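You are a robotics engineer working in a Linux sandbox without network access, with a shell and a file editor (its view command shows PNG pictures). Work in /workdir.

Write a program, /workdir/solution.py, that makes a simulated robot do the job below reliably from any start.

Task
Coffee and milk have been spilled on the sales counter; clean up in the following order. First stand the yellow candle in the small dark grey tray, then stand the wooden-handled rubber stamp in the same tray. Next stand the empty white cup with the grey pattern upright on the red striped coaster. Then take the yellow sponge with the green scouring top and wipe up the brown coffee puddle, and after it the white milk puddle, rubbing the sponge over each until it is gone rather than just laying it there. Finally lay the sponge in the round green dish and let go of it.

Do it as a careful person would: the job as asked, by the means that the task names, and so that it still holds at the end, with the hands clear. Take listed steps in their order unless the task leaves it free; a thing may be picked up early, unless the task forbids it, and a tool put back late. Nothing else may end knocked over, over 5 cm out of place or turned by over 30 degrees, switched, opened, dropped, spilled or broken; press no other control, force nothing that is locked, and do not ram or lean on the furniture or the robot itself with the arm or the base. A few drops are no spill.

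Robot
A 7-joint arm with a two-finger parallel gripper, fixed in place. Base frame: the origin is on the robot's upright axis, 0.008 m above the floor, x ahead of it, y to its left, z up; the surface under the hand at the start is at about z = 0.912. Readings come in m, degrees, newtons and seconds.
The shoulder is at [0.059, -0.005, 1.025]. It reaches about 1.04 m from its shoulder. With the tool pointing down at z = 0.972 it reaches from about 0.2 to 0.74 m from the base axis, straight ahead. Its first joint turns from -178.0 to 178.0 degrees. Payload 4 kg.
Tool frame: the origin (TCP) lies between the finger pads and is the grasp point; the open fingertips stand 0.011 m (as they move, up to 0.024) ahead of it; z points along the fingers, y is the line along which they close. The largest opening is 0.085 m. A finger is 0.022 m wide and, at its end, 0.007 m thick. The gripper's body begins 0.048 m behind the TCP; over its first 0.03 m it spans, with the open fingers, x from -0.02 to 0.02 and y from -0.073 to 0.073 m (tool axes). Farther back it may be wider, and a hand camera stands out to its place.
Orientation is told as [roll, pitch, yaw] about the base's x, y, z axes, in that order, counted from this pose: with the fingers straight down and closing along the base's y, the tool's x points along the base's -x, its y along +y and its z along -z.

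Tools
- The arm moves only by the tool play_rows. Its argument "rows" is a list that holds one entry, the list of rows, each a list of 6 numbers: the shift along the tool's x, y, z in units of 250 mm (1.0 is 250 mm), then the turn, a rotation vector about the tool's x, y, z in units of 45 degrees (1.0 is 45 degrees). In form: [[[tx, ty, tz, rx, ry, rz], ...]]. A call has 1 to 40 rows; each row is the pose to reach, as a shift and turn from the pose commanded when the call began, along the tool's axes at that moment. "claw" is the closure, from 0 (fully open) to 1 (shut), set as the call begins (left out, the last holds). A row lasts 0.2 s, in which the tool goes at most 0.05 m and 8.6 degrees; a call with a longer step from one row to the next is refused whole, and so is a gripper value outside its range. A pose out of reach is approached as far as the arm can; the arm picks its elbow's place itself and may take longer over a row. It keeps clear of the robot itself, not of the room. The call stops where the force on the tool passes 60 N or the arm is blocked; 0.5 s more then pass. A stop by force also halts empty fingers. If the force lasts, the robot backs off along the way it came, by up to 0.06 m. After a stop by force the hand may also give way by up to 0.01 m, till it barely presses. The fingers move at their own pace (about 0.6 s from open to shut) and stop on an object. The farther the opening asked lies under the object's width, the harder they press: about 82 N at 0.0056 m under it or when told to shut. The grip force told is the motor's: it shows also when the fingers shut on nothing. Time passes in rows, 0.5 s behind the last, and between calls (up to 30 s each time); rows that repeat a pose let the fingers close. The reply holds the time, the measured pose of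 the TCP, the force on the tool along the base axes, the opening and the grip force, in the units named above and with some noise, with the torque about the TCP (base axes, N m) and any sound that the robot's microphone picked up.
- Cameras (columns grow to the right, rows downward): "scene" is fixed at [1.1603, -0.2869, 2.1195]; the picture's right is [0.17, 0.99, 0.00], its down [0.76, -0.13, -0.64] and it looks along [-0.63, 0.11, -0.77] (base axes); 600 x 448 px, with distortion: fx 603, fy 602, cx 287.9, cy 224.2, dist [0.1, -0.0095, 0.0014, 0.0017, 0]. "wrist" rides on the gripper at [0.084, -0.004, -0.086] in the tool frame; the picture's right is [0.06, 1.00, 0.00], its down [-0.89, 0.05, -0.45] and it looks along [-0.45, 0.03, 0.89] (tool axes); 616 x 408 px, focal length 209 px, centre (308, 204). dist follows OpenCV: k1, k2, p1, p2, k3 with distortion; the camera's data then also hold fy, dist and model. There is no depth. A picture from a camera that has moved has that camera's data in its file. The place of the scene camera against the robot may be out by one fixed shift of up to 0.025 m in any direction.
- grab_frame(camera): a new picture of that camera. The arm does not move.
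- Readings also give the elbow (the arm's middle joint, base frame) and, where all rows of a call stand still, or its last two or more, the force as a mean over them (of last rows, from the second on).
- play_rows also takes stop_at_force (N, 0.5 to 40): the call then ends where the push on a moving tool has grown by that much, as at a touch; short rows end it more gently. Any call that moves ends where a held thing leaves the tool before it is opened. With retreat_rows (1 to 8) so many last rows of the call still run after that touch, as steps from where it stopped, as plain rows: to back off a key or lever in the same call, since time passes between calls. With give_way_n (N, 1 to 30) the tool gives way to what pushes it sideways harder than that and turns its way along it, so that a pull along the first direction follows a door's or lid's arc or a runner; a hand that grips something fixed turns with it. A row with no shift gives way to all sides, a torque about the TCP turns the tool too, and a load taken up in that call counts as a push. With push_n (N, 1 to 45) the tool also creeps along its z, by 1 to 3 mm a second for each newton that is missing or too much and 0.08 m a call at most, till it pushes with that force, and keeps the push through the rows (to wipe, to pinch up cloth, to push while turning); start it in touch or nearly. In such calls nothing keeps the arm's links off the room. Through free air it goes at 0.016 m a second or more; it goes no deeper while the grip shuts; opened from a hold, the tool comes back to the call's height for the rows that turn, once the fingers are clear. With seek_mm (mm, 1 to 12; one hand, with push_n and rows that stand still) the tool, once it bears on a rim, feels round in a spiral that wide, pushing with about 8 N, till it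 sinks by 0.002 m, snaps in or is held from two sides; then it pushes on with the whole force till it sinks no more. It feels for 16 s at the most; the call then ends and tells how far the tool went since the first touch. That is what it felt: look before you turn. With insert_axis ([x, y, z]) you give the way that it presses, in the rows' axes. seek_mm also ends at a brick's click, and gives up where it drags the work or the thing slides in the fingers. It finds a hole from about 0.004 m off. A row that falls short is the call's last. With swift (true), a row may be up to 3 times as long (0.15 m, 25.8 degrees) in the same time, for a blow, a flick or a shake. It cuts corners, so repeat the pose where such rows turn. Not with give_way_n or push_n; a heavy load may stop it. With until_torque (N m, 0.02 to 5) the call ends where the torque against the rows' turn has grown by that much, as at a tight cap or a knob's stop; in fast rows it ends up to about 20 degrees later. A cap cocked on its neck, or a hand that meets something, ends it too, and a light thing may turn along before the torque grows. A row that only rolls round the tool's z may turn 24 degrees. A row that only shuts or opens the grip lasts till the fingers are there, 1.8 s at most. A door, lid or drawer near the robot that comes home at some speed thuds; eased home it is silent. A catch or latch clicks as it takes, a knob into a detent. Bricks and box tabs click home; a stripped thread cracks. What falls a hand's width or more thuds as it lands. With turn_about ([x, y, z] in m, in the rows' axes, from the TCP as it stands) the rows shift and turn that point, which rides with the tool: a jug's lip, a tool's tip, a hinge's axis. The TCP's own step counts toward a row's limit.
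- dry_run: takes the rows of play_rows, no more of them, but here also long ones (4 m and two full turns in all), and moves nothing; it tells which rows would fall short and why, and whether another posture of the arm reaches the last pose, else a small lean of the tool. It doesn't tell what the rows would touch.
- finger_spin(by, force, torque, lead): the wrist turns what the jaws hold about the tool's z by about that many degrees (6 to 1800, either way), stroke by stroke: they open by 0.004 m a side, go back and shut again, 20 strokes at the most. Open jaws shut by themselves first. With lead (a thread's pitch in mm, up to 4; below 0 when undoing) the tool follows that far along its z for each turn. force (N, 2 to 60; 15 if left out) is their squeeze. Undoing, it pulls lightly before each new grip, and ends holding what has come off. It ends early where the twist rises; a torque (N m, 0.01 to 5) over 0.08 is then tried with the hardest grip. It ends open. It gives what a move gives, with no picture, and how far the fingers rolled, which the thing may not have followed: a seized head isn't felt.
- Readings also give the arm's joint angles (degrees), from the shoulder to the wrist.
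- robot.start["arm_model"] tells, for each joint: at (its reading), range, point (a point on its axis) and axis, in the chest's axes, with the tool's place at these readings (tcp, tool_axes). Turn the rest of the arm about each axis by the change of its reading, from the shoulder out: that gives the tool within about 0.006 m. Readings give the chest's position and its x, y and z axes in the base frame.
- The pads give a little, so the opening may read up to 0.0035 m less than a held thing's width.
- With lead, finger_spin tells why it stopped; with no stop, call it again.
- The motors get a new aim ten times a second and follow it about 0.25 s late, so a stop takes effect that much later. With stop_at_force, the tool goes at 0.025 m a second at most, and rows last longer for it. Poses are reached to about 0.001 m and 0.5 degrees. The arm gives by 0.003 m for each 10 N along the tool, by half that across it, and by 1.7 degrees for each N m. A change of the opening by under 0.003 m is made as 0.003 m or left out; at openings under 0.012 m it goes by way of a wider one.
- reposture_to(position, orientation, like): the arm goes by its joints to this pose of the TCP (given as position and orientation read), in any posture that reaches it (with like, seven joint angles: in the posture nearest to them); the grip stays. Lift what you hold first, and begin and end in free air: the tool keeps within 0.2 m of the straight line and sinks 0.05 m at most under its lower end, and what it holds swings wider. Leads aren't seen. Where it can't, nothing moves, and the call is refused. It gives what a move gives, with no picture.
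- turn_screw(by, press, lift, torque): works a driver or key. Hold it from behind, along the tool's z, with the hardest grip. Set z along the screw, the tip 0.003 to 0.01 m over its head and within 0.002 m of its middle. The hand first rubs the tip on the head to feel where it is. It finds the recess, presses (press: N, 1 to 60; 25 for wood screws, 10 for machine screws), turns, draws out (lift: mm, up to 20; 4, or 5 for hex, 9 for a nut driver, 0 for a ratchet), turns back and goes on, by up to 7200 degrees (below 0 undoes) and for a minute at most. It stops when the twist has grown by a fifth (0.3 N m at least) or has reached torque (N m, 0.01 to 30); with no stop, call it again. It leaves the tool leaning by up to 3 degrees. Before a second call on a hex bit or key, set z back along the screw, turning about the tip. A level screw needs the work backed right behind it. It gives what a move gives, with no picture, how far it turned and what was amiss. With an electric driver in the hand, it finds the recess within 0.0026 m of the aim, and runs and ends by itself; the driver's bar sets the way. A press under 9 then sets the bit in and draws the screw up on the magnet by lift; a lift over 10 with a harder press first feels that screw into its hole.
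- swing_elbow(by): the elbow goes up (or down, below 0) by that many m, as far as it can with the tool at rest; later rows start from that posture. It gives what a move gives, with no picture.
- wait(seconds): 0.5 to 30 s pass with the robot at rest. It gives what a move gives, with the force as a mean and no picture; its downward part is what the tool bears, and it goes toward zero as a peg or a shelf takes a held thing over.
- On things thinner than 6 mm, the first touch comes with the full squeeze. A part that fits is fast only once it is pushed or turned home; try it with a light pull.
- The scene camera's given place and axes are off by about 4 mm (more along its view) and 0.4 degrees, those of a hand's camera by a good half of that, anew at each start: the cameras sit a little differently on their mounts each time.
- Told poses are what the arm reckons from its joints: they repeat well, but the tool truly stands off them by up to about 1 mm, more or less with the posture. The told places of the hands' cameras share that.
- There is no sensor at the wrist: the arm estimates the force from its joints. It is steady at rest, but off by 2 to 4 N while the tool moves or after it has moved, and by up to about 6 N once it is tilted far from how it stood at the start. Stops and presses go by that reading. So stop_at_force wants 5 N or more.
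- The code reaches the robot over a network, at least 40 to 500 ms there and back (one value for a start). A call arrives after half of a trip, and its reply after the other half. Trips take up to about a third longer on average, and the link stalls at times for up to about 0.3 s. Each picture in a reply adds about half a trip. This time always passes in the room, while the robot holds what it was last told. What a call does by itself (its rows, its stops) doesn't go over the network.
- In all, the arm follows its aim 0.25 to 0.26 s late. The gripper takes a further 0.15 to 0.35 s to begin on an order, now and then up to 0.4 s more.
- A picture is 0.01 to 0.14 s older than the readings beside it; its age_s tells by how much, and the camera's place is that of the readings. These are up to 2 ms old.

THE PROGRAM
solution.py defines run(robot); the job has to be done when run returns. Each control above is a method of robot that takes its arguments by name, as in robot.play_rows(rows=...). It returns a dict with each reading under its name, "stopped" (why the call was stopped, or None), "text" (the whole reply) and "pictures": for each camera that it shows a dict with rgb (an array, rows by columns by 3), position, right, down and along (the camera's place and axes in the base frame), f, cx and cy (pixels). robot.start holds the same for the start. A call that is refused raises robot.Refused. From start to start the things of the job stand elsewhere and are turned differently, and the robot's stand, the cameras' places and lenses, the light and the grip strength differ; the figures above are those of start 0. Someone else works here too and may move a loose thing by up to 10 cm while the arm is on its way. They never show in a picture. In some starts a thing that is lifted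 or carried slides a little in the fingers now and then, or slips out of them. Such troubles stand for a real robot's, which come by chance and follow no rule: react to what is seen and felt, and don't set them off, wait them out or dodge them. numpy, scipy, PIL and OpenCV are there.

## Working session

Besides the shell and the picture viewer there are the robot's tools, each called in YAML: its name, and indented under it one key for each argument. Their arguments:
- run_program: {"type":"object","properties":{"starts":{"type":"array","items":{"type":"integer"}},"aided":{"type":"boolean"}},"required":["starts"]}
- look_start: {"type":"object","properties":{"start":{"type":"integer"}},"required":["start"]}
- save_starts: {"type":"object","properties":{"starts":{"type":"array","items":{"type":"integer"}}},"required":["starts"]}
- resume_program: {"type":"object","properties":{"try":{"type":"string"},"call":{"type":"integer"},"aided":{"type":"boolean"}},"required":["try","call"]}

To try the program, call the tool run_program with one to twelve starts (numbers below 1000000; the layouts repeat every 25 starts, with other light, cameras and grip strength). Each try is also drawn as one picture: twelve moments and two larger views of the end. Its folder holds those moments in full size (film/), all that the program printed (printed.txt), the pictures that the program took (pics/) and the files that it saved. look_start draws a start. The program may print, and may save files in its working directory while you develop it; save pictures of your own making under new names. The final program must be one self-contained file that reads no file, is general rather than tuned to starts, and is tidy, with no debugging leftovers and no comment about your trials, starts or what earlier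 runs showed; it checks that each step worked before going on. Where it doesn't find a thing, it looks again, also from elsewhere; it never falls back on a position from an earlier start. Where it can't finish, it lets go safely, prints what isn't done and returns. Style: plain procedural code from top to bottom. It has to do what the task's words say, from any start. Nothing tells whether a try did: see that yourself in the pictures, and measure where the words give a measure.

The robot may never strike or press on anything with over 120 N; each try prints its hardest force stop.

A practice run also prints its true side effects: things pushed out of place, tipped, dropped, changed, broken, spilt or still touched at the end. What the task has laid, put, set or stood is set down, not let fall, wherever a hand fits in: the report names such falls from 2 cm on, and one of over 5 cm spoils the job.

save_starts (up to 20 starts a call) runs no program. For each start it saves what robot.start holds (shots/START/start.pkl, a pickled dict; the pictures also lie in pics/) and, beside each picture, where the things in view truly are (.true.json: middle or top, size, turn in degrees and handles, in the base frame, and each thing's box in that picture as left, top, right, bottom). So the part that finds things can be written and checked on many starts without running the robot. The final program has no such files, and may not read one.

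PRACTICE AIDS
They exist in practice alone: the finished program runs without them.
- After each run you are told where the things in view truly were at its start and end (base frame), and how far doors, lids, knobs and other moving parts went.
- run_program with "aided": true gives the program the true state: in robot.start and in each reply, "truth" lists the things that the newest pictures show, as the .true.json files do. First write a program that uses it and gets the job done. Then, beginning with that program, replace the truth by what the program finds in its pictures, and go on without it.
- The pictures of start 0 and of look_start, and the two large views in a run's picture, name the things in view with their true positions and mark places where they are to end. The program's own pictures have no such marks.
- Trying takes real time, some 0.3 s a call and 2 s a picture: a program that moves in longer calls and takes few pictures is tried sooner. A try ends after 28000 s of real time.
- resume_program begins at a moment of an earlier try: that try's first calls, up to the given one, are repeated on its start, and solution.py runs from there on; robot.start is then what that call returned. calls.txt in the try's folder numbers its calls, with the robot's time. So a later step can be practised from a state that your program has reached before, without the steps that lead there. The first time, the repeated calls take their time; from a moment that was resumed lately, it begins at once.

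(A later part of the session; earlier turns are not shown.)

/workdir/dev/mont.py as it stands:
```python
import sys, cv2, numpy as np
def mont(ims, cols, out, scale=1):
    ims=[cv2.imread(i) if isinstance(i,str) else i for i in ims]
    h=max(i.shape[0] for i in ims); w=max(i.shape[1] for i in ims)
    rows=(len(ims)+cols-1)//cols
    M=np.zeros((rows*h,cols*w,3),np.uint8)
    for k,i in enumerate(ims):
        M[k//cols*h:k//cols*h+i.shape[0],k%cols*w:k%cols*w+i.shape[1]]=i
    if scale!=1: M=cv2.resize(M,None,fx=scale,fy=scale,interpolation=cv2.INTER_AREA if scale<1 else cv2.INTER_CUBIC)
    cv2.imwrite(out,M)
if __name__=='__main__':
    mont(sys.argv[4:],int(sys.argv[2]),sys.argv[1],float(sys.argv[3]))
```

View /workdir/dev/a.png

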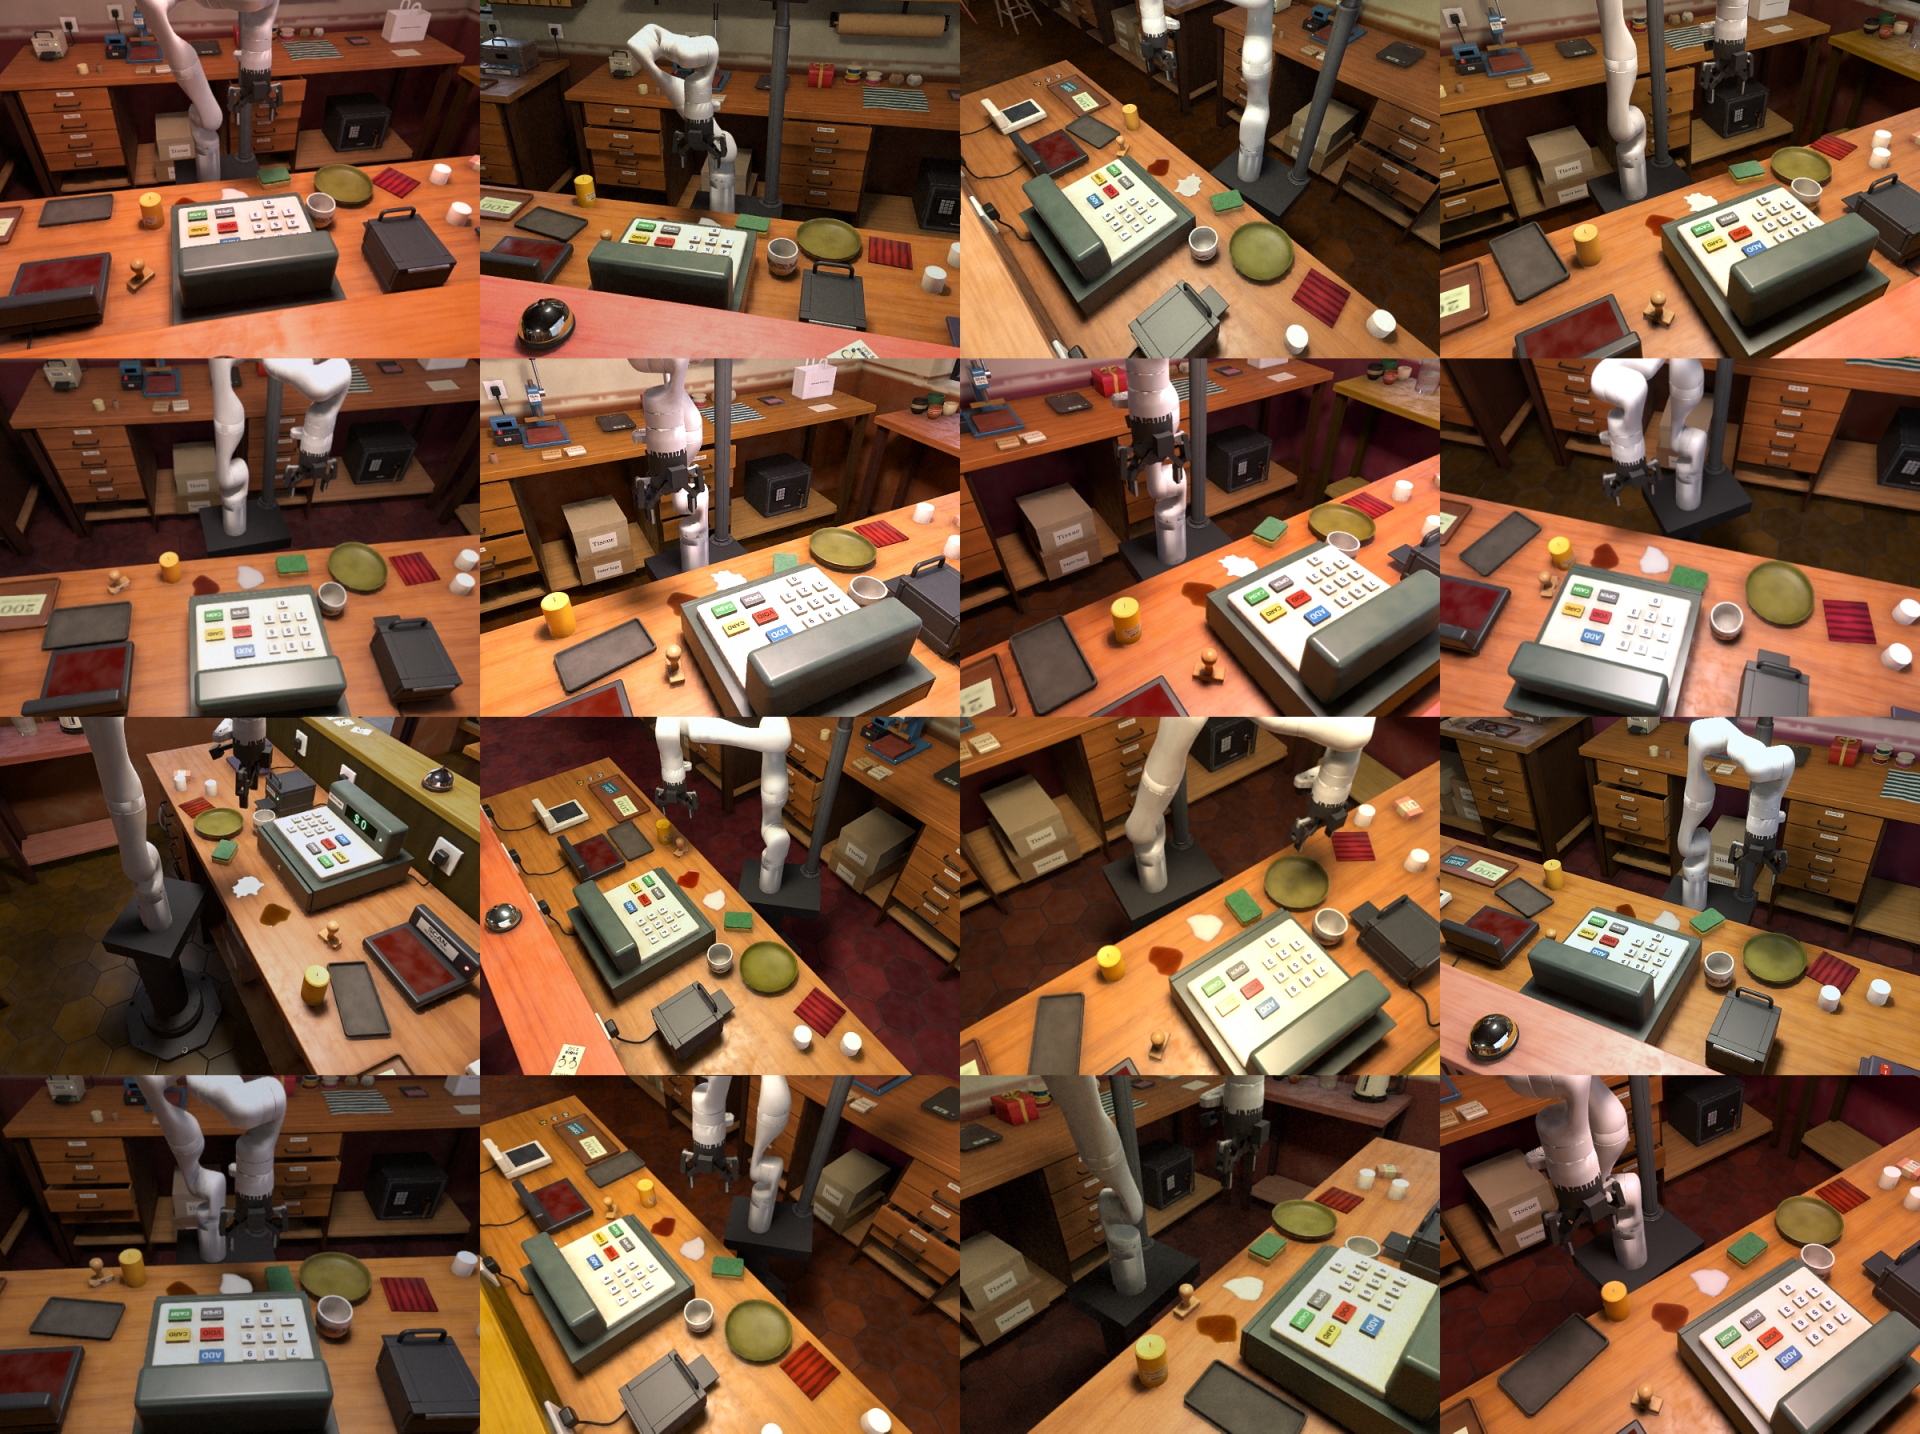

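View /workdir/dev/b.png

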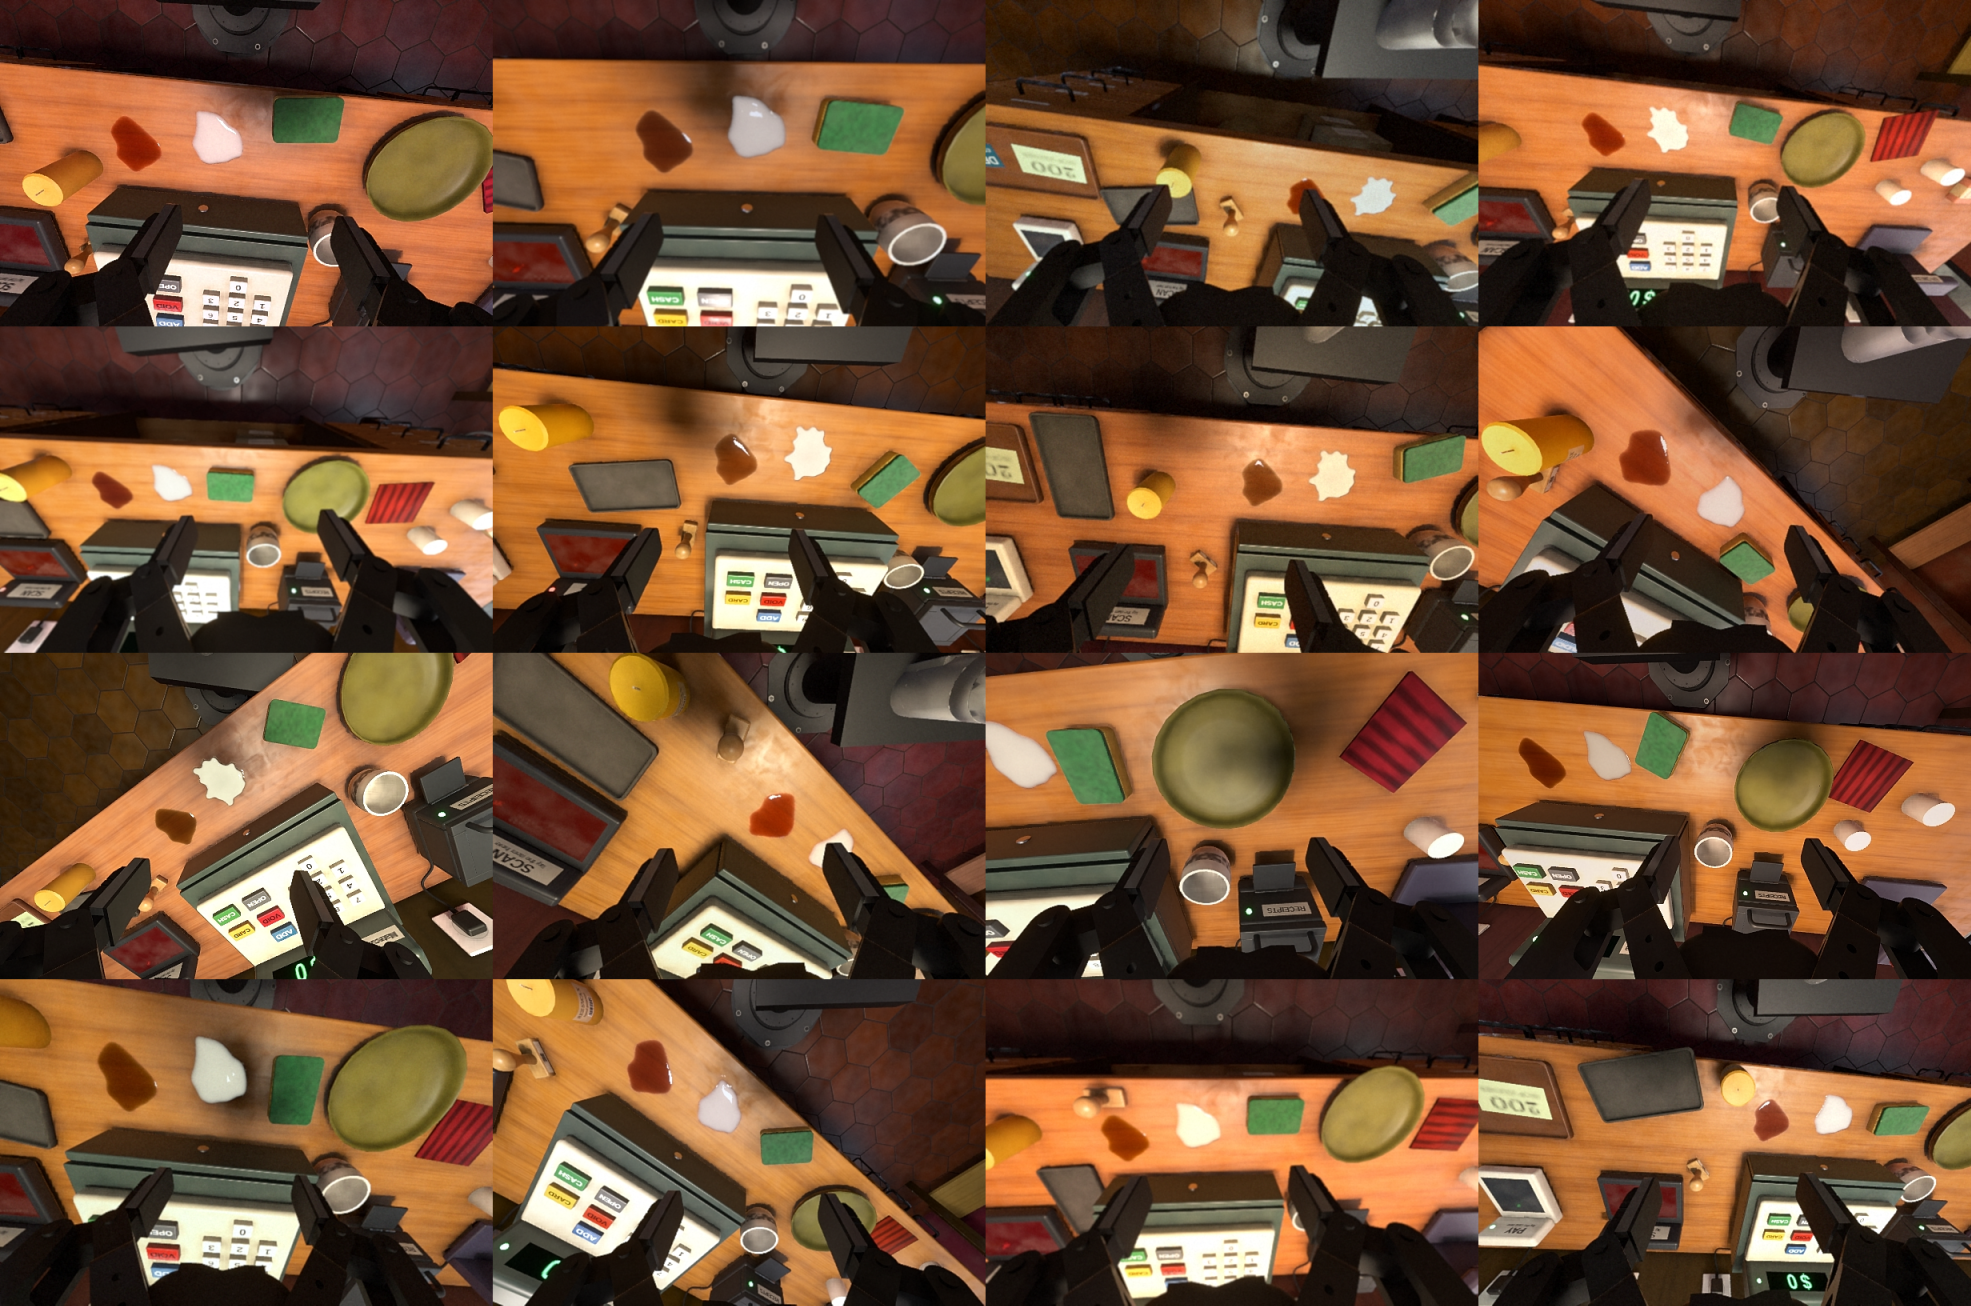

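```bash
cd /workdir; cat > solution.py <<'E'
import numpy as np, pickle, time
from scipy.spatial.transform import Rotation as Rot
R0=np.diag([-1.,1,-1])
S={}
LOG=[]
def pose():
    r=S['r']; return np.array(r['position']), Rot.from_euler('xyz',r['orientation'],degrees=True).as_matrix()@R0
def axes(th): return Rot.from_euler('z',th+180,degrees=True).as_matrix()@R0
def bearing(p): return np.degrees(np.arctan2(p[1],p[0]-0.06))
def wrap(a): return (a+180)%360-180
def heading():
    p,R=pose(); th=np.degrees(np.arctan2(R[1,0],R[0,0]))
    g=bearing(p)+S['r']['joint angles'][6]
    return g+wrap(th-g)
def go(robot,q,th,step=0.04,**kw):
    p,R=pose(); t0=heading(); q=np.array(q,float)
    n=int(np.ceil(max(np.linalg.norm(q-p)/step,abs(th-t0)/8,1)))
    P=[(p+(q-p)*k/n,axes(t0+(th-t0)*k/n)) for k in range(1,n+1)]
    for i in range(0,n,20):
        p,R=pose()
        rows=[list(R.T@(a-p)/.25)+list(Rot.from_matrix(R.T@b).as_rotvec(degrees=True)/45) for a,b in P[i:i+20]]
        t=time.time()
        S['r']=r=robot.play_rows(rows=[rows],**kw)
        print('go',np.round(q,3),round(th),'->',r['position'],r['orientation'],r['joint angles'],r['contact_force'],r['stopped'],r['time_s'],list(r['pictures']),round(time.time()-t,1))
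def snap(robot,tag,cam='wrist'):
    r=robot.grab_frame(camera=cam); LOG.append((tag,r)); return r
def run(robot):
    S['r']=robot.start
    T={t['name']:t for t in robot.start['truth']} if isinstance(robot.start['truth'],list) else print(robot.start['truth'])
    p,R=pose()
    go(robot,[p[0],p[1],1.28],heading())
    print(S['r']['text'])
    for i,a in enumerate([-90,-60,-30,0,30,60]):
        q=[0.06+0.42*np.cos(np.radians(a)),0.42*np.sin(np.radians(a)),1.27]
        if i==0:
            p,R=pose(); b=bearing(p)
            S['r']=r=robot.reposture_to(position=[0.06+0.4*np.cos(np.radians(b)),0.4*np.sin(np.radians(b)),1.28],orientation=[0,0,wrap(b+180)],like=[b,15,0,55,0,105,0])
            print(r['text'])
            go(robot,[0.06+0.42*np.cos(np.radians(-40)),0.42*np.sin(np.radians(-40)),1.27],-40)
        go(robot,q,a)
        r=snap(robot,'survey')
    print(r['text'])
    d=np.array(T['felted coaster']['centre'])-T['sponge']['centre']
    n=np.degrees(np.arctan2(d[1],d[0]))-90
    for name,th in (('white dye cup',90),('sponge',90),('rubber stamp',-90),('beeswax candle',-90)):
        c=np.array(T[name]['centre'])
        go(robot,[c[0],c[1],1.2],n+th); snap(robot,name)
        go(robot,[c[0],c[1],1.08],n+th); snap(robot,name); snap(robot,name,'scene')
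        go(robot,[c[0],c[1],1.2],n+th)
    pickle.dump(LOG,open('log.pkl','wb'))
E
```

```text
(no output)
```

run_program:
  starts: [3]
  aided: true

```text
start 3: the program crashed; ended at 2 s after 2 calls; force stops 0; side effects: counter sponge was laid on the spill, not wiped over it; picture: runs/003_start3/film.png
truly, at the start (base frame, m): beeswax candle middle [0.327, -0.349, 0.969], turned -112.0 degrees; jewellery tray middle [0.416, -0.464, 0.933], turned -2.0 degrees; rubber stamp middle [0.462, -0.291, 0.963], turned -30.0 degrees; white dye cup middle [0.55, 0.234, 0.962], turned 167.0 degrees; felted coaster middle [0.448, 0.527, 0.927], turned -174.0 degrees; sponge middle [0.407, 0.194, 0.94]; glazed dish middle [0.441, 0.359, 0.939], turned -165.0 degrees; cash register zero key middle [0.571, 0.062, 1.048], slid to -0.0 (shut 0.0, open 0.006); cash register one key middle [0.611, 0.1, 1.048], slid to -0.0 (shut 0.0, open 0.006); cash register two key middle [0.608, 0.06, 1.048], slid to -0.0 (shut 0.0, open 0.006); cash register three key middle [0.606, 0.02, 1.048], slid to -0.0 (shut 0.0, open 0.006); cash register open key middle [0.578, -0.048, 1.048], slid to -0.0 (shut 0.0, open 0.006); cash register four key middle [0.649, 0.098, 1.048], slid to -0.0 (shut 0.0, open 0.006); cash register five key middle [0.646, 0.058, 1.048], slid to -0.0 (shut 0.0, open 0.006); cash register six key middle [0.644, 0.018, 1.048], slid to -0.0 (shut 0.0, open 0.006); cash register cash key middle [0.574, -0.113, 1.048], slid to -0.0 (shut 0.0, open 0.006)
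truly, at the end (base frame, m): beeswax candle middle [0.327, -0.349, 0.969], turned -112.0 degrees; jewellery tray middle [0.416, -0.464, 0.933], turned -2.0 degrees; rubber stamp middle [0.462, -0.291, 0.963], turned -30.0 degrees; white dye cup middle [0.55, 0.234, 0.962], turned 167.0 degrees; felted coaster middle [0.448, 0.527, 0.927], turned -174.0 degrees; sponge middle [0.407, 0.194, 0.94]; glazed dish middle [0.441, 0.359, 0.939], turned -165.0 degrees; cash register zero key middle [0.571, 0.062, 1.048], slid to -0.0 (shut 0.0, open 0.006); cash register one key middle [0.611, 0.1, 1.048], slid to -0.0 (shut 0.0, open 0.006); cash register two key middle [0.608, 0.06, 1.048], slid to -0.0 (shut 0.0, open 0.006); cash register three key middle [0.606, 0.02, 1.048], slid to -0.0 (shut 0.0, open 0.006); cash register open key middle [0.578, -0.048, 1.048], slid to -0.0 (shut 0.0, open 0.006); cash register four key middle [0.649, 0.098, 1.048], slid to -0.0 (shut 0.0, open 0.006); cash register five key middle [0.646, 0.058, 1.048], slid to -0.0 (shut 0.0, open 0.006); cash register six key middle [0.644, 0.018, 1.048], slid to -0.0 (shut 0.0, open 0.006); cash register cash key middle [0.574, -0.113, 1.048], slid to -0.0 (shut 0.0, open 0.006)
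truly, parts that move: cash register zero key slides from 0 (shut) to 6 (open) mm: -0 at the start, -0 to -0 on the way, -0 at the end; cash register one key slides from 0 (shut) to 6 (open) mm: -0 at the start, -0 to -0 on the way, -0 at the end; cash register two key slides from 0 (shut) to 6 (open) mm: -0 at the start, -0 to -0 on the way, -0 at the end; cash register three key slides from 0 (shut) to 6 (open) mm: -0 at the start, -0 to -0 on the way, -0 at the end; cash register open key slides from 0 (shut) to 6 (open) mm: -0 at the start, -0 to -0 on the way, -0 at the end; cash register four key slides from 0 (shut) to 6 (open) mm: -0 at the start, -0 to -0 on the way, -0 at the end; cash register five key slides from 0 (shut) to 6 (open) mm: -0 at the start, -0 to -0 on the way, -0 at the end; cash register six key slides from 0 (shut) to 6 (open) mm: -0 at the start, -0 to -0 on the way, -0 at the end
go [0.36  0.107 1.28 ] 180 -> [0.3596, 0.1071, 1.2796] [0.1, -0.2, 0.1] [148.2, -6.9, 121.4, 58.7, 6.6, 117.3, 156.6] [-0.5, 0.3, -0.5] None 2.2 [] 2.8
time_s: 2.2
position: [0.3596, 0.1071, 1.2796]
orientation: [0.1, -0.2, 0.1]
contact_force: [-0.5, 0.3, -0.5]
ft_torque: [0.04, -0.09, -0.04]
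grip_width: 0.0852
grip_force: 0.1
joint angles: [148.2, -6.9, 121.4, 58.7, 6.6, 117.3, 156.6]
elbow: [0.1061, -0.011, 1.4433]
joints allow a turn about the tool's z of: [330.0, -20.0]
chest position: [-0.0, -0.0001, 1.0248]
chest axes: [[1.0, 0.0, 0.0], [0.0, 1.0, 0.0], [0.0, 0.0, 1.0]]
Traceback (most recent call last):
  File "solution.py", line 37, in run
    S['r']=r=robot.reposture_to(position=[0.06+0.4*np.cos(np.radians(b)),0.4*np.sin(np.radians(b)),1.28],orientation=[0,0,wrap(b+180)],like=[b,15,0,55,0,105,0])
             ~~~~~~~~~~~~~~~~~~^^^^^^^^^^^^^^^^^^^^^^^^^^^^^^^^^^^^^^^^^^^^^^^^^^^^^^^^^^^^^^^^^^^^^^^^^^^^^^^^^^^^^^^^^^^^^^^^^^^^^^^^^^^^^^^^^^^^^^^^^^^^^^^^^
Refused: it found no way there; nothing moved
```

```bash
cd /workdir; python3 - <<'E'
s=open('solution.py').read()
a=s.index("            S['r']=r=robot.reposture_to"); b=s.index("            go(robot,[0.06+0.42")
s=s[:a]+"""            go(robot,[0.06+0.42*np.cos(np.radians(b)),0.42*np.sin(np.radians(b)),1.27],b)
            try:
                S['r']=r=robot.reposture_to(position=S['r']['position'],orientation=S['r']['orientation'],like=[b,15,0,55,0,105,0])
                print(r['text'])
            except robot.Refused as e: print(e)
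"""+s[b:]
open('solution.py','w').write(s)
E
```

```text
(no output)
```

run_program:
  starts: [3]
  aided: true

```text
start 3: the program crashed; ended at 6 s after 3 calls; force stops 0; side effects: counter sponge was laid on the spill, not wiped over it; picture: runs/004_start3/film.png
truly, at the start (base frame, m): beeswax candle middle [0.327, -0.349, 0.969], turned -112.0 degrees; jewellery tray middle [0.416, -0.464, 0.933], turned -2.0 degrees; rubber stamp middle [0.462, -0.291, 0.963], turned -30.0 degrees; white dye cup middle [0.55, 0.234, 0.962], turned 167.0 degrees; felted coaster middle [0.448, 0.527, 0.927], turned -174.0 degrees; sponge middle [0.407, 0.194, 0.94]; glazed dish middle [0.441, 0.359, 0.939], turned -165.0 degrees; cash register zero key middle [0.571, 0.062, 1.048], slid to -0.0 (shut 0.0, open 0.006); cash register one key middle [0.611, 0.1, 1.048], slid to -0.0 (shut 0.0, open 0.006); cash register two key middle [0.608, 0.06, 1.048], slid to -0.0 (shut 0.0, open 0.006); cash register three key middle [0.606, 0.02, 1.048], slid to -0.0 (shut 0.0, open 0.006); cash register open key middle [0.578, -0.048, 1.048], slid to -0.0 (shut 0.0, open 0.006); cash register four key middle [0.649, 0.098, 1.048], slid to -0.0 (shut 0.0, open 0.006); cash register five key middle [0.646, 0.058, 1.048], slid to -0.0 (shut 0.0, open 0.006); cash register six key middle [0.644, 0.018, 1.048], slid to -0.0 (shut 0.0, open 0.006); cash register cash key middle [0.574, -0.113, 1.048], slid to -0.0 (shut 0.0, open 0.006)
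truly, at the end (base frame, m): beeswax candle middle [0.327, -0.349, 0.969], turned -112.0 degrees; jewellery tray middle [0.416, -0.464, 0.933], turned -2.0 degrees; rubber stamp middle [0.462, -0.291, 0.963], turned -30.0 degrees; white dye cup middle [0.55, 0.234, 0.962], turned 167.0 degrees; felted coaster middle [0.448, 0.527, 0.927], turned -174.0 degrees; sponge middle [0.407, 0.194, 0.94]; glazed dish middle [0.441, 0.359, 0.939], turned -165.0 degrees; cash register zero key middle [0.571, 0.062, 1.048], slid to -0.0 (shut 0.0, open 0.006); cash register one key middle [0.611, 0.1, 1.048], slid to -0.0 (shut 0.0, open 0.006); cash register two key middle [0.608, 0.06, 1.048], slid to -0.0 (shut 0.0, open 0.006); cash register three key middle [0.606, 0.02, 1.048], slid to -0.0 (shut 0.0, open 0.006); cash register four key middle [0.649, 0.098, 1.048], slid to -0.0 (shut 0.0, open 0.006); cash register open key middle [0.578, -0.048, 1.048], slid to -0.0 (shut 0.0, open 0.006); cash register five key middle [0.646, 0.058, 1.048], slid to -0.0 (shut 0.0, open 0.006); cash register six key middle [0.644, 0.018, 1.048], slid to -0.0 (shut 0.0, open 0.006); cash register seven key middle [0.687, 0.096, 1.048], slid to -0.0 (shut 0.0, open 0.006)
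truly, parts that move: cash register zero key slides from 0 (shut) to 6 (open) mm: -0 at the start, -0 to -0 on the way, -0 at the end; cash register one key slides from 0 (shut) to 6 (open) mm: -0 at the start, -0 to -0 on the way, -0 at the end; cash register two key slides from 0 (shut) to 6 (open) mm: -0 at the start, -0 to -0 on the way, -0 at the end; cash register three key slides from 0 (shut) to 6 (open) mm: -0 at the start, -0 to -0 on the way, -0 at the end; cash register open key slides from 0 (shut) to 6 (open) mm: -0 at the start, -0 to -0 on the way, -0 at the end; cash register four key slides from 0 (shut) to 6 (open) mm: -0 at the start, -0 to -0 on the way, -0 at the end; cash register five key slides from 0 (shut) to 6 (open) mm: -0 at the start, -0 to -0 on the way, -0 at the end; cash register six key slides from 0 (shut) to 6 (open) mm: -0 at the start, -0 to -0 on the way, -0 at the end
go [0.36  0.107 1.28 ] 180 -> [0.3596, 0.1071, 1.2796] [0.1, -0.2, 0.1] [148.2, -6.9, 121.4, 58.7, 6.6, 117.3, 156.6] [-0.5, 0.3, -0.5] None 2.2 [] 2.7
time_s: 2.2
position: [0.3596, 0.1071, 1.2796]
orientation: [0.1, -0.2, 0.1]
contact_force: [-0.5, 0.3, -0.5]
ft_torque: [0.04, -0.09, -0.04]
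grip_width: 0.0852
grip_force: 0.1
joint angles: [148.2, -6.9, 121.4, 58.7, 6.6, 117.3, 156.6]
elbow: [0.1061, -0.011, 1.4433]
joints allow a turn about the tool's z of: [330.0, -20.0]
chest position: [-0.0, -0.0001, 1.0248]
chest axes: [[1.0, 0.0, 0.0], [0.0, 1.0, 0.0], [0.0, 0.0, 1.0]]
go [0.455 0.141 1.27 ] 20 -> [0.4101, 0.1245, 1.2725] [0.1, 0.0, -84.1] [176.5, -13.4, 149.6, 50.4, 7.6, 117.7, 73.3] [-2.8, -0.1, 0.6] None 5.7 [] 4.3
Traceback (most recent call last):
  File "solution.py", line 37, in run
    go(robot,[0.06+0.42*np.cos(np.radians(b)),0.42*np.sin(np.radians(b)),1.27],b)
    ~~^^^^^^^^^^^^^^^^^^^^^^^^^^^^^^^^^^^^^^^^^^^^^^^^^^^^^^^^^^^^^^^^^^^^^^^^^^^
  File "solution.py", line 23, in go
    S['r']=r=robot.play_rows(rows=[rows],**kw)
             ~~~~~~~~~~~~~~~^^^^^^^^^^^^^^^^^^
Refused: row 1 steps farther than a row can; nothing moved
```

```bash
cd /workdir; cat > solution.py <<'E'
import numpy as np, pickle, time
from scipy.spatial.transform import Rotation as Rot
R0=np.diag([-1.,1,-1])
S={}
LOG=[]
def pose():
    r=S['r']; return np.array(r['position']), Rot.from_euler('xyz',r['orientation'],degrees=True).as_matrix()@R0
def axes(th,lean): return Rot.from_euler('ZY',[th,-lean],degrees=True).as_matrix()@np.diag([1.,-1,-1])
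def bearing(p): return np.degrees(np.arctan2(p[1],p[0]-0.06))
def polar(b,r,z): return np.array([0.06+r*np.cos(np.radians(b)),r*np.sin(np.radians(b)),z])
def wrap(a): return (a+180)%360-180
def state():
    p,R=pose(); th=np.degrees(np.arctan2(R[0,1],-R[1,1]))
    g=bearing(p)+S['r']['joint angles'][6]
    return np.array([bearing(p),np.hypot(p[0]-.06,p[1]),p[2],g+wrap(th-g),np.degrees(np.arctan2(R[2,0],-R[2,2]))])
def go(robot,q,th,lean,step=0.04,**kw):
    a=state(); b=np.array([bearing(q),np.hypot(q[0]-.06,q[1]),q[2],th,lean]); d=b-a
    L=np.linalg.norm([np.radians(d[0])*max(a[1],b[1]),d[1],d[2]])
    n=int(np.ceil(max(L/step,np.hypot(d[3],d[4])/7.5,1)))
    P=[a+d*k/n for k in range(1,n+1)]
    for i in range(0,n,22):
        p,R=pose()
        rows=[list(R.T@(polar(*s[:3])-p)/.25)+list(Rot.from_matrix(R.T@axes(*s[3:])).as_rotvec(degrees=True)/45) for s in P[i:i+22]]
        t=time.time()
        S['r']=r=robot.play_rows(rows=[rows],**kw)
    print('go',np.round(q,3),round(th),'->',r['position'],r['joint angles'],r['contact_force'],r['stopped'],r['time_s'],round(time.time()-t,1))
def snap(robot,tag,cam='wrist'):
    r=robot.grab_frame(camera=cam); LOG.append((tag,r,S['r'])); return r
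def run(robot):
  try:
    S['r']=robot.start
    T={t['name']:t for t in robot.start['truth']} if isinstance(robot.start['truth'],list) else print(robot.start['truth'])
    p,R=pose(); b=bearing(p)
    go(robot,[p[0],p[1],max(p[2],1.2)],state()[3],0)
    S['r']=r=robot.reposture_to(position=list(polar(b,0.42,1.25)),orientation=list(Rot.from_matrix(axes(b,20)@R0).as_euler('xyz',degrees=True)),like=[b,0,0,70,0,90,0])
    print(r['text'])
    for i,a in enumerate([-80,-40,0,40]):
        go(robot,polar(a,0.42,1.25),a,20)
        r=snap(robot,'survey')
    print(r['text'],list(r))
    for name in ('white dye cup','sponge','rubber stamp','beeswax candle'):
        c=np.array(T[name]['centre']); b=bearing(c)
        go(robot,[c[0],c[1],1.16],b,20); snap(robot,name)
        go(robot,[c[0],c[1],1.06],b,20); snap(robot,name); snap(robot,name,'scene')
        go(robot,[c[0],c[1],1.16],b,20)
  finally:
    pickle.dump(LOG,open('log.pkl','wb'))
E
```

```text
(no output)
```

run_program:
  starts: [3]
  aided: true

```text
start 3: the program ran to its end; ended at 49 s after 34 calls; force stops 0; side effects: counter sponge was laid on the spill, not wiped over it; picture: runs/005_start3/film.png
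truly, at the start (base frame, m): beeswax candle middle [0.327, -0.349, 0.969], turned -112.0 degrees; jewellery tray middle [0.416, -0.464, 0.933], turned -2.0 degrees; rubber stamp middle [0.462, -0.291, 0.963], turned -30.0 degrees; white dye cup middle [0.55, 0.234, 0.962], turned 167.0 degrees; felted coaster middle [0.448, 0.527, 0.927], turned -174.0 degrees; sponge middle [0.407, 0.194, 0.94]; glazed dish middle [0.441, 0.359, 0.939], turned -165.0 degrees; cash register zero key middle [0.571, 0.062, 1.048], slid to -0.0 (shut 0.0, open 0.006); cash register one key middle [0.611, 0.1, 1.048], slid to -0.0 (shut 0.0, open 0.006); cash register two key middle [0.608, 0.06, 1.048], slid to -0.0 (shut 0.0, open 0.006); cash register three key middle [0.606, 0.02, 1.048], slid to -0.0 (shut 0.0, open 0.006); cash register open key middle [0.578, -0.048, 1.048], slid to -0.0 (shut 0.0, open 0.006); cash register four key middle [0.649, 0.098, 1.048], slid to -0.0 (shut 0.0, open 0.006); cash register five key middle [0.646, 0.058, 1.048], slid to -0.0 (shut 0.0, open 0.006); cash register six key middle [0.644, 0.018, 1.048], slid to -0.0 (shut 0.0, open 0.006); cash register cash key middle [0.574, -0.113, 1.048], slid to -0.0 (shut 0.0, open 0.006)
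truly, at the end (base frame, m): beeswax candle middle [0.327, -0.349, 0.969], turned -112.0 degrees; jewellery tray middle [0.416, -0.464, 0.933], turned -2.0 degrees; rubber stamp middle [0.462, -0.291, 0.963], turned -30.0 degrees; white dye cup middle [0.55, 0.234, 0.962], turned 167.0 degrees; felted coaster middle [0.448, 0.527, 0.927], turned -174.0 degrees; sponge middle [0.407, 0.194, 0.94]; glazed dish middle [0.441, 0.359, 0.939], turned -165.0 degrees; cash register cash key middle [0.574, -0.113, 1.048], slid to -0.0 (shut 0.0, open 0.006); gift voucher middle [0.372, -0.653, 0.93], turned -97.0 degrees; price scanner middle [0.635, -0.432, 0.974], turned -93.0 degrees; cash register card key middle [0.624, -0.116, 1.048], slid to -0.0 (shut 0.0, open 0.006); cash register open key middle [0.578, -0.048, 1.048], slid to -0.0 (shut 0.0, open 0.006); payment tray middle [0.368, -0.717, 0.933], turned -93.0 degrees; cash register void key middle [0.628, -0.051, 1.048], slid to -0.0 (shut 0.0, open 0.006)
truly, parts that move: cash register zero key slides from 0 (shut) to 6 (open) mm: -0 at the start, -0 to -0 on the way, -0 at the end; cash register one key slides from 0 (shut) to 6 (open) mm: -0 at the start, -0 to -0 on the way, -0 at the end; cash register two key slides from 0 (shut) to 6 (open) mm: -0 at the start, -0 to -0 on the way, -0 at the end; cash register three key slides from 0 (shut) to 6 (open) mm: -0 at the start, -0 to -0 on the way, -0 at the end; cash register open key slides from 0 (shut) to 6 (open) mm: -0 at the start, -0 to -0 on the way, -0 at the end; cash register four key slides from 0 (shut) to 6 (open) mm: -0 at the start, -0 to -0 on the way, -0 at the end; cash register five key slides from 0 (shut) to 6 (open) mm: -0 at the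 start, -0 to -0 on the way, -0 at the end; cash register six key slides from 0 (shut) to 6 (open) mm: -0 at the start, -0 to -0 on the way, -0 at the end
1.6
time_s: 9.5
position: [0.4557, 0.1408, 1.2501]
orientation: [-0.1, 20.0, -160.4]
contact_force: [-1.3, 0.5, 1.6]
ft_torque: [0.14, -0.11, -0.11]
grip_width: 0.0852
grip_force: 0.0
joint angles: [23.4, 1.9, 4.4, 70.4, -0.4, 87.7, 0.5]
elbow: [0.075, 0.0011, 1.445]
chest position: [-0.0, -0.0001, 1.0248]
chest axes: [[1.0, 0.0, 0.0], [0.0, 1.0, 0.0], [0.0, 0.0, 1.0]]
go [ 0.133 -0.414  1.25 ] -80 -> [0.1322, -0.4134, 1.25] [-30.9, 1.1, 51.7, 71.6, -1.7, 87.8, 2.2] [-0.6, 0.4, 1.1] None 14.1 6.1
go [ 0.382 -0.27   1.25 ] -40 -> [0.3818, -0.2702, 1.2506] [-10.7, 1.2, 30.7, 71.3, -0.8, 87.4, 1.2] [1.2, 0.7, 0.4] None 17.4 3.9
go [0.48 0.   1.25] 0 -> [0.4792, 0.0008, 1.2507] [9.3, 1.8, 10.0, 70.4, -0.7, 88.1, 0.9] [-0.3, -2.2, 2.0] None 20.0 2.8
go [0.382 0.27  1.25 ] 40 -> [0.3822, 0.2703, 1.2502] [29.7, 2.1, -10.6, 70.3, 0.4, 87.2, -0.4] [0.9, -1.9, 0.9] None 22.7 3.1
taken ['stopped', 'text', 'taken', 'truth', 'pictures']
go [0.55  0.234 1.16 ] 26 -> [0.5495, 0.2341, 1.1604] [22.4, 17.3, -4.6, 68.1, 1.9, 74.7, -0.9] [-0.7, -1.7, 1.1] None 25.7 3.4
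go [0.55  0.234 1.06 ] 26 -> [0.5518, 0.2345, 1.0597] [21.7, 18.6, -4.8, 84.9, 1.8, 56.5, -1.5] [0.7, -0.4, 3.1] None 28.0 2.6
go [0.55  0.234 1.16 ] 26 -> [0.5496, 0.2336, 1.1598] [22.3, 17.1, -4.8, 68.7, 2.1, 74.2, -1.5] [-0.1, -1.6, 0.8] None 29.9 1.8
go [0.407 0.194 1.16 ] 29 -> [0.4061, 0.1936, 1.1599] [21.6, -3.2, -6.9, 92.1, -0.4, 70.8, 0.5] [1.1, 0.4, 2.3] None 31.4 2.0
go [0.407 0.194 1.06 ] 29 -> [0.4074, 0.1941, 1.0605] [21.3, -0.9, -7.4, 108.3, -0.4, 52.6, 0.9] [-1.5, -1.5, 2.0] None 32.9 1.8
go [0.407 0.194 1.16 ] 29 -> [0.4073, 0.1937, 1.1596] [21.1, -2.7, -7.2, 91.6, -0.7, 71.3, 0.8] [-1.1, -0.4, 0.3] None 34.8 1.9
go [ 0.462 -0.291  1.16 ] -36 -> [0.4623, -0.2905, 1.1589] [-17.2, 10.6, 24.5, 78.0, -6.7, 72.5, 5.6] [1.6, 0.5, 1.1] None 39.2 5.7
go [ 0.462 -0.291  1.06 ] -36 -> [0.4616, -0.2912, 1.0603] [-17.1, 12.2, 23.5, 94.2, -7.1, 54.8, 6.8] [0.7, -0.2, 2.5] None 41.5 2.7
go [ 0.462 -0.291  1.16 ] -36 -> [0.4619, -0.2907, 1.1596] [-17.0, 10.3, 24.1, 78.4, -5.8, 72.1, 4.5] [-0.8, 1.7, -0.6] None 43.4 1.8
go [ 0.327 -0.349  1.16 ] -53 -> [0.3259, -0.3492, 1.1606] [-24.1, 2.0, 30.5, 87.1, -1.8, 71.2, 2.0] [1.1, -1.1, 2.7] None 45.0 2.0
go [ 0.327 -0.349  1.06 ] -53 -> [0.3271, -0.3491, 1.0598] [-24.9, 4.4, 30.3, 103.4, -3.6, 53.0, 3.8] [-0.1, -0.8, 2.3] None 46.5 1.8
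go [ 0.327 -0.349  1.16 ] -53 -> [0.3276, -0.3492, 1.1603] [-24.2, 2.2, 30.2, 86.9, -1.7, 71.3, 1.9] [1.0, 0.5, 1.5] None 48.5 1.9
```

```bash
cd /workdir; ls runs/005_start3 runs/005_start3/pics; head -5 runs/005_start3/calls.txt; python3 dev/mont.py dev/a.png 3 1 runs/005_start3/pics/*wrist.png; python3 dev/mont.py dev/b.png 2 1.3 $(ls runs/005_start3/pics/*scene.png | tail -4)
```

```text
runs/005_start3:
calls.txt
film
film.png
log.pkl
pics
printed.txt
solution.py

runs/005_start3/pics:
000_scene.json
000_scene.png
000_wrist.json
000_wrist.png
005_wrist.json
005_wrist.png
008_wrist.json
008_wrist.png
010_wrist.json
010_wrist.png
013_wrist.json
013_wrist.png
015_wrist.json
015_wrist.png
018_wrist.json
018_wrist.png
019_scene.json
019_scene.png
022_wrist.json
022_wrist.png
024_wrist.json
024_wrist.png
025_scene.json
025_scene.png
029_wrist.json
029_wrist.png
031_wrist.json
031_wrist.png
032_scene.json
032_scene.png
035_wrist.json
035_wrist.png
037_wrist.json
037_wrist.png
038_scene.json
038_scene.png
1 1.3 s play_rows
2 9.5 s reposture_to
3 14.1 s play_rows
4 14.3 s grab_frame
5 17.4 s play_rows
```

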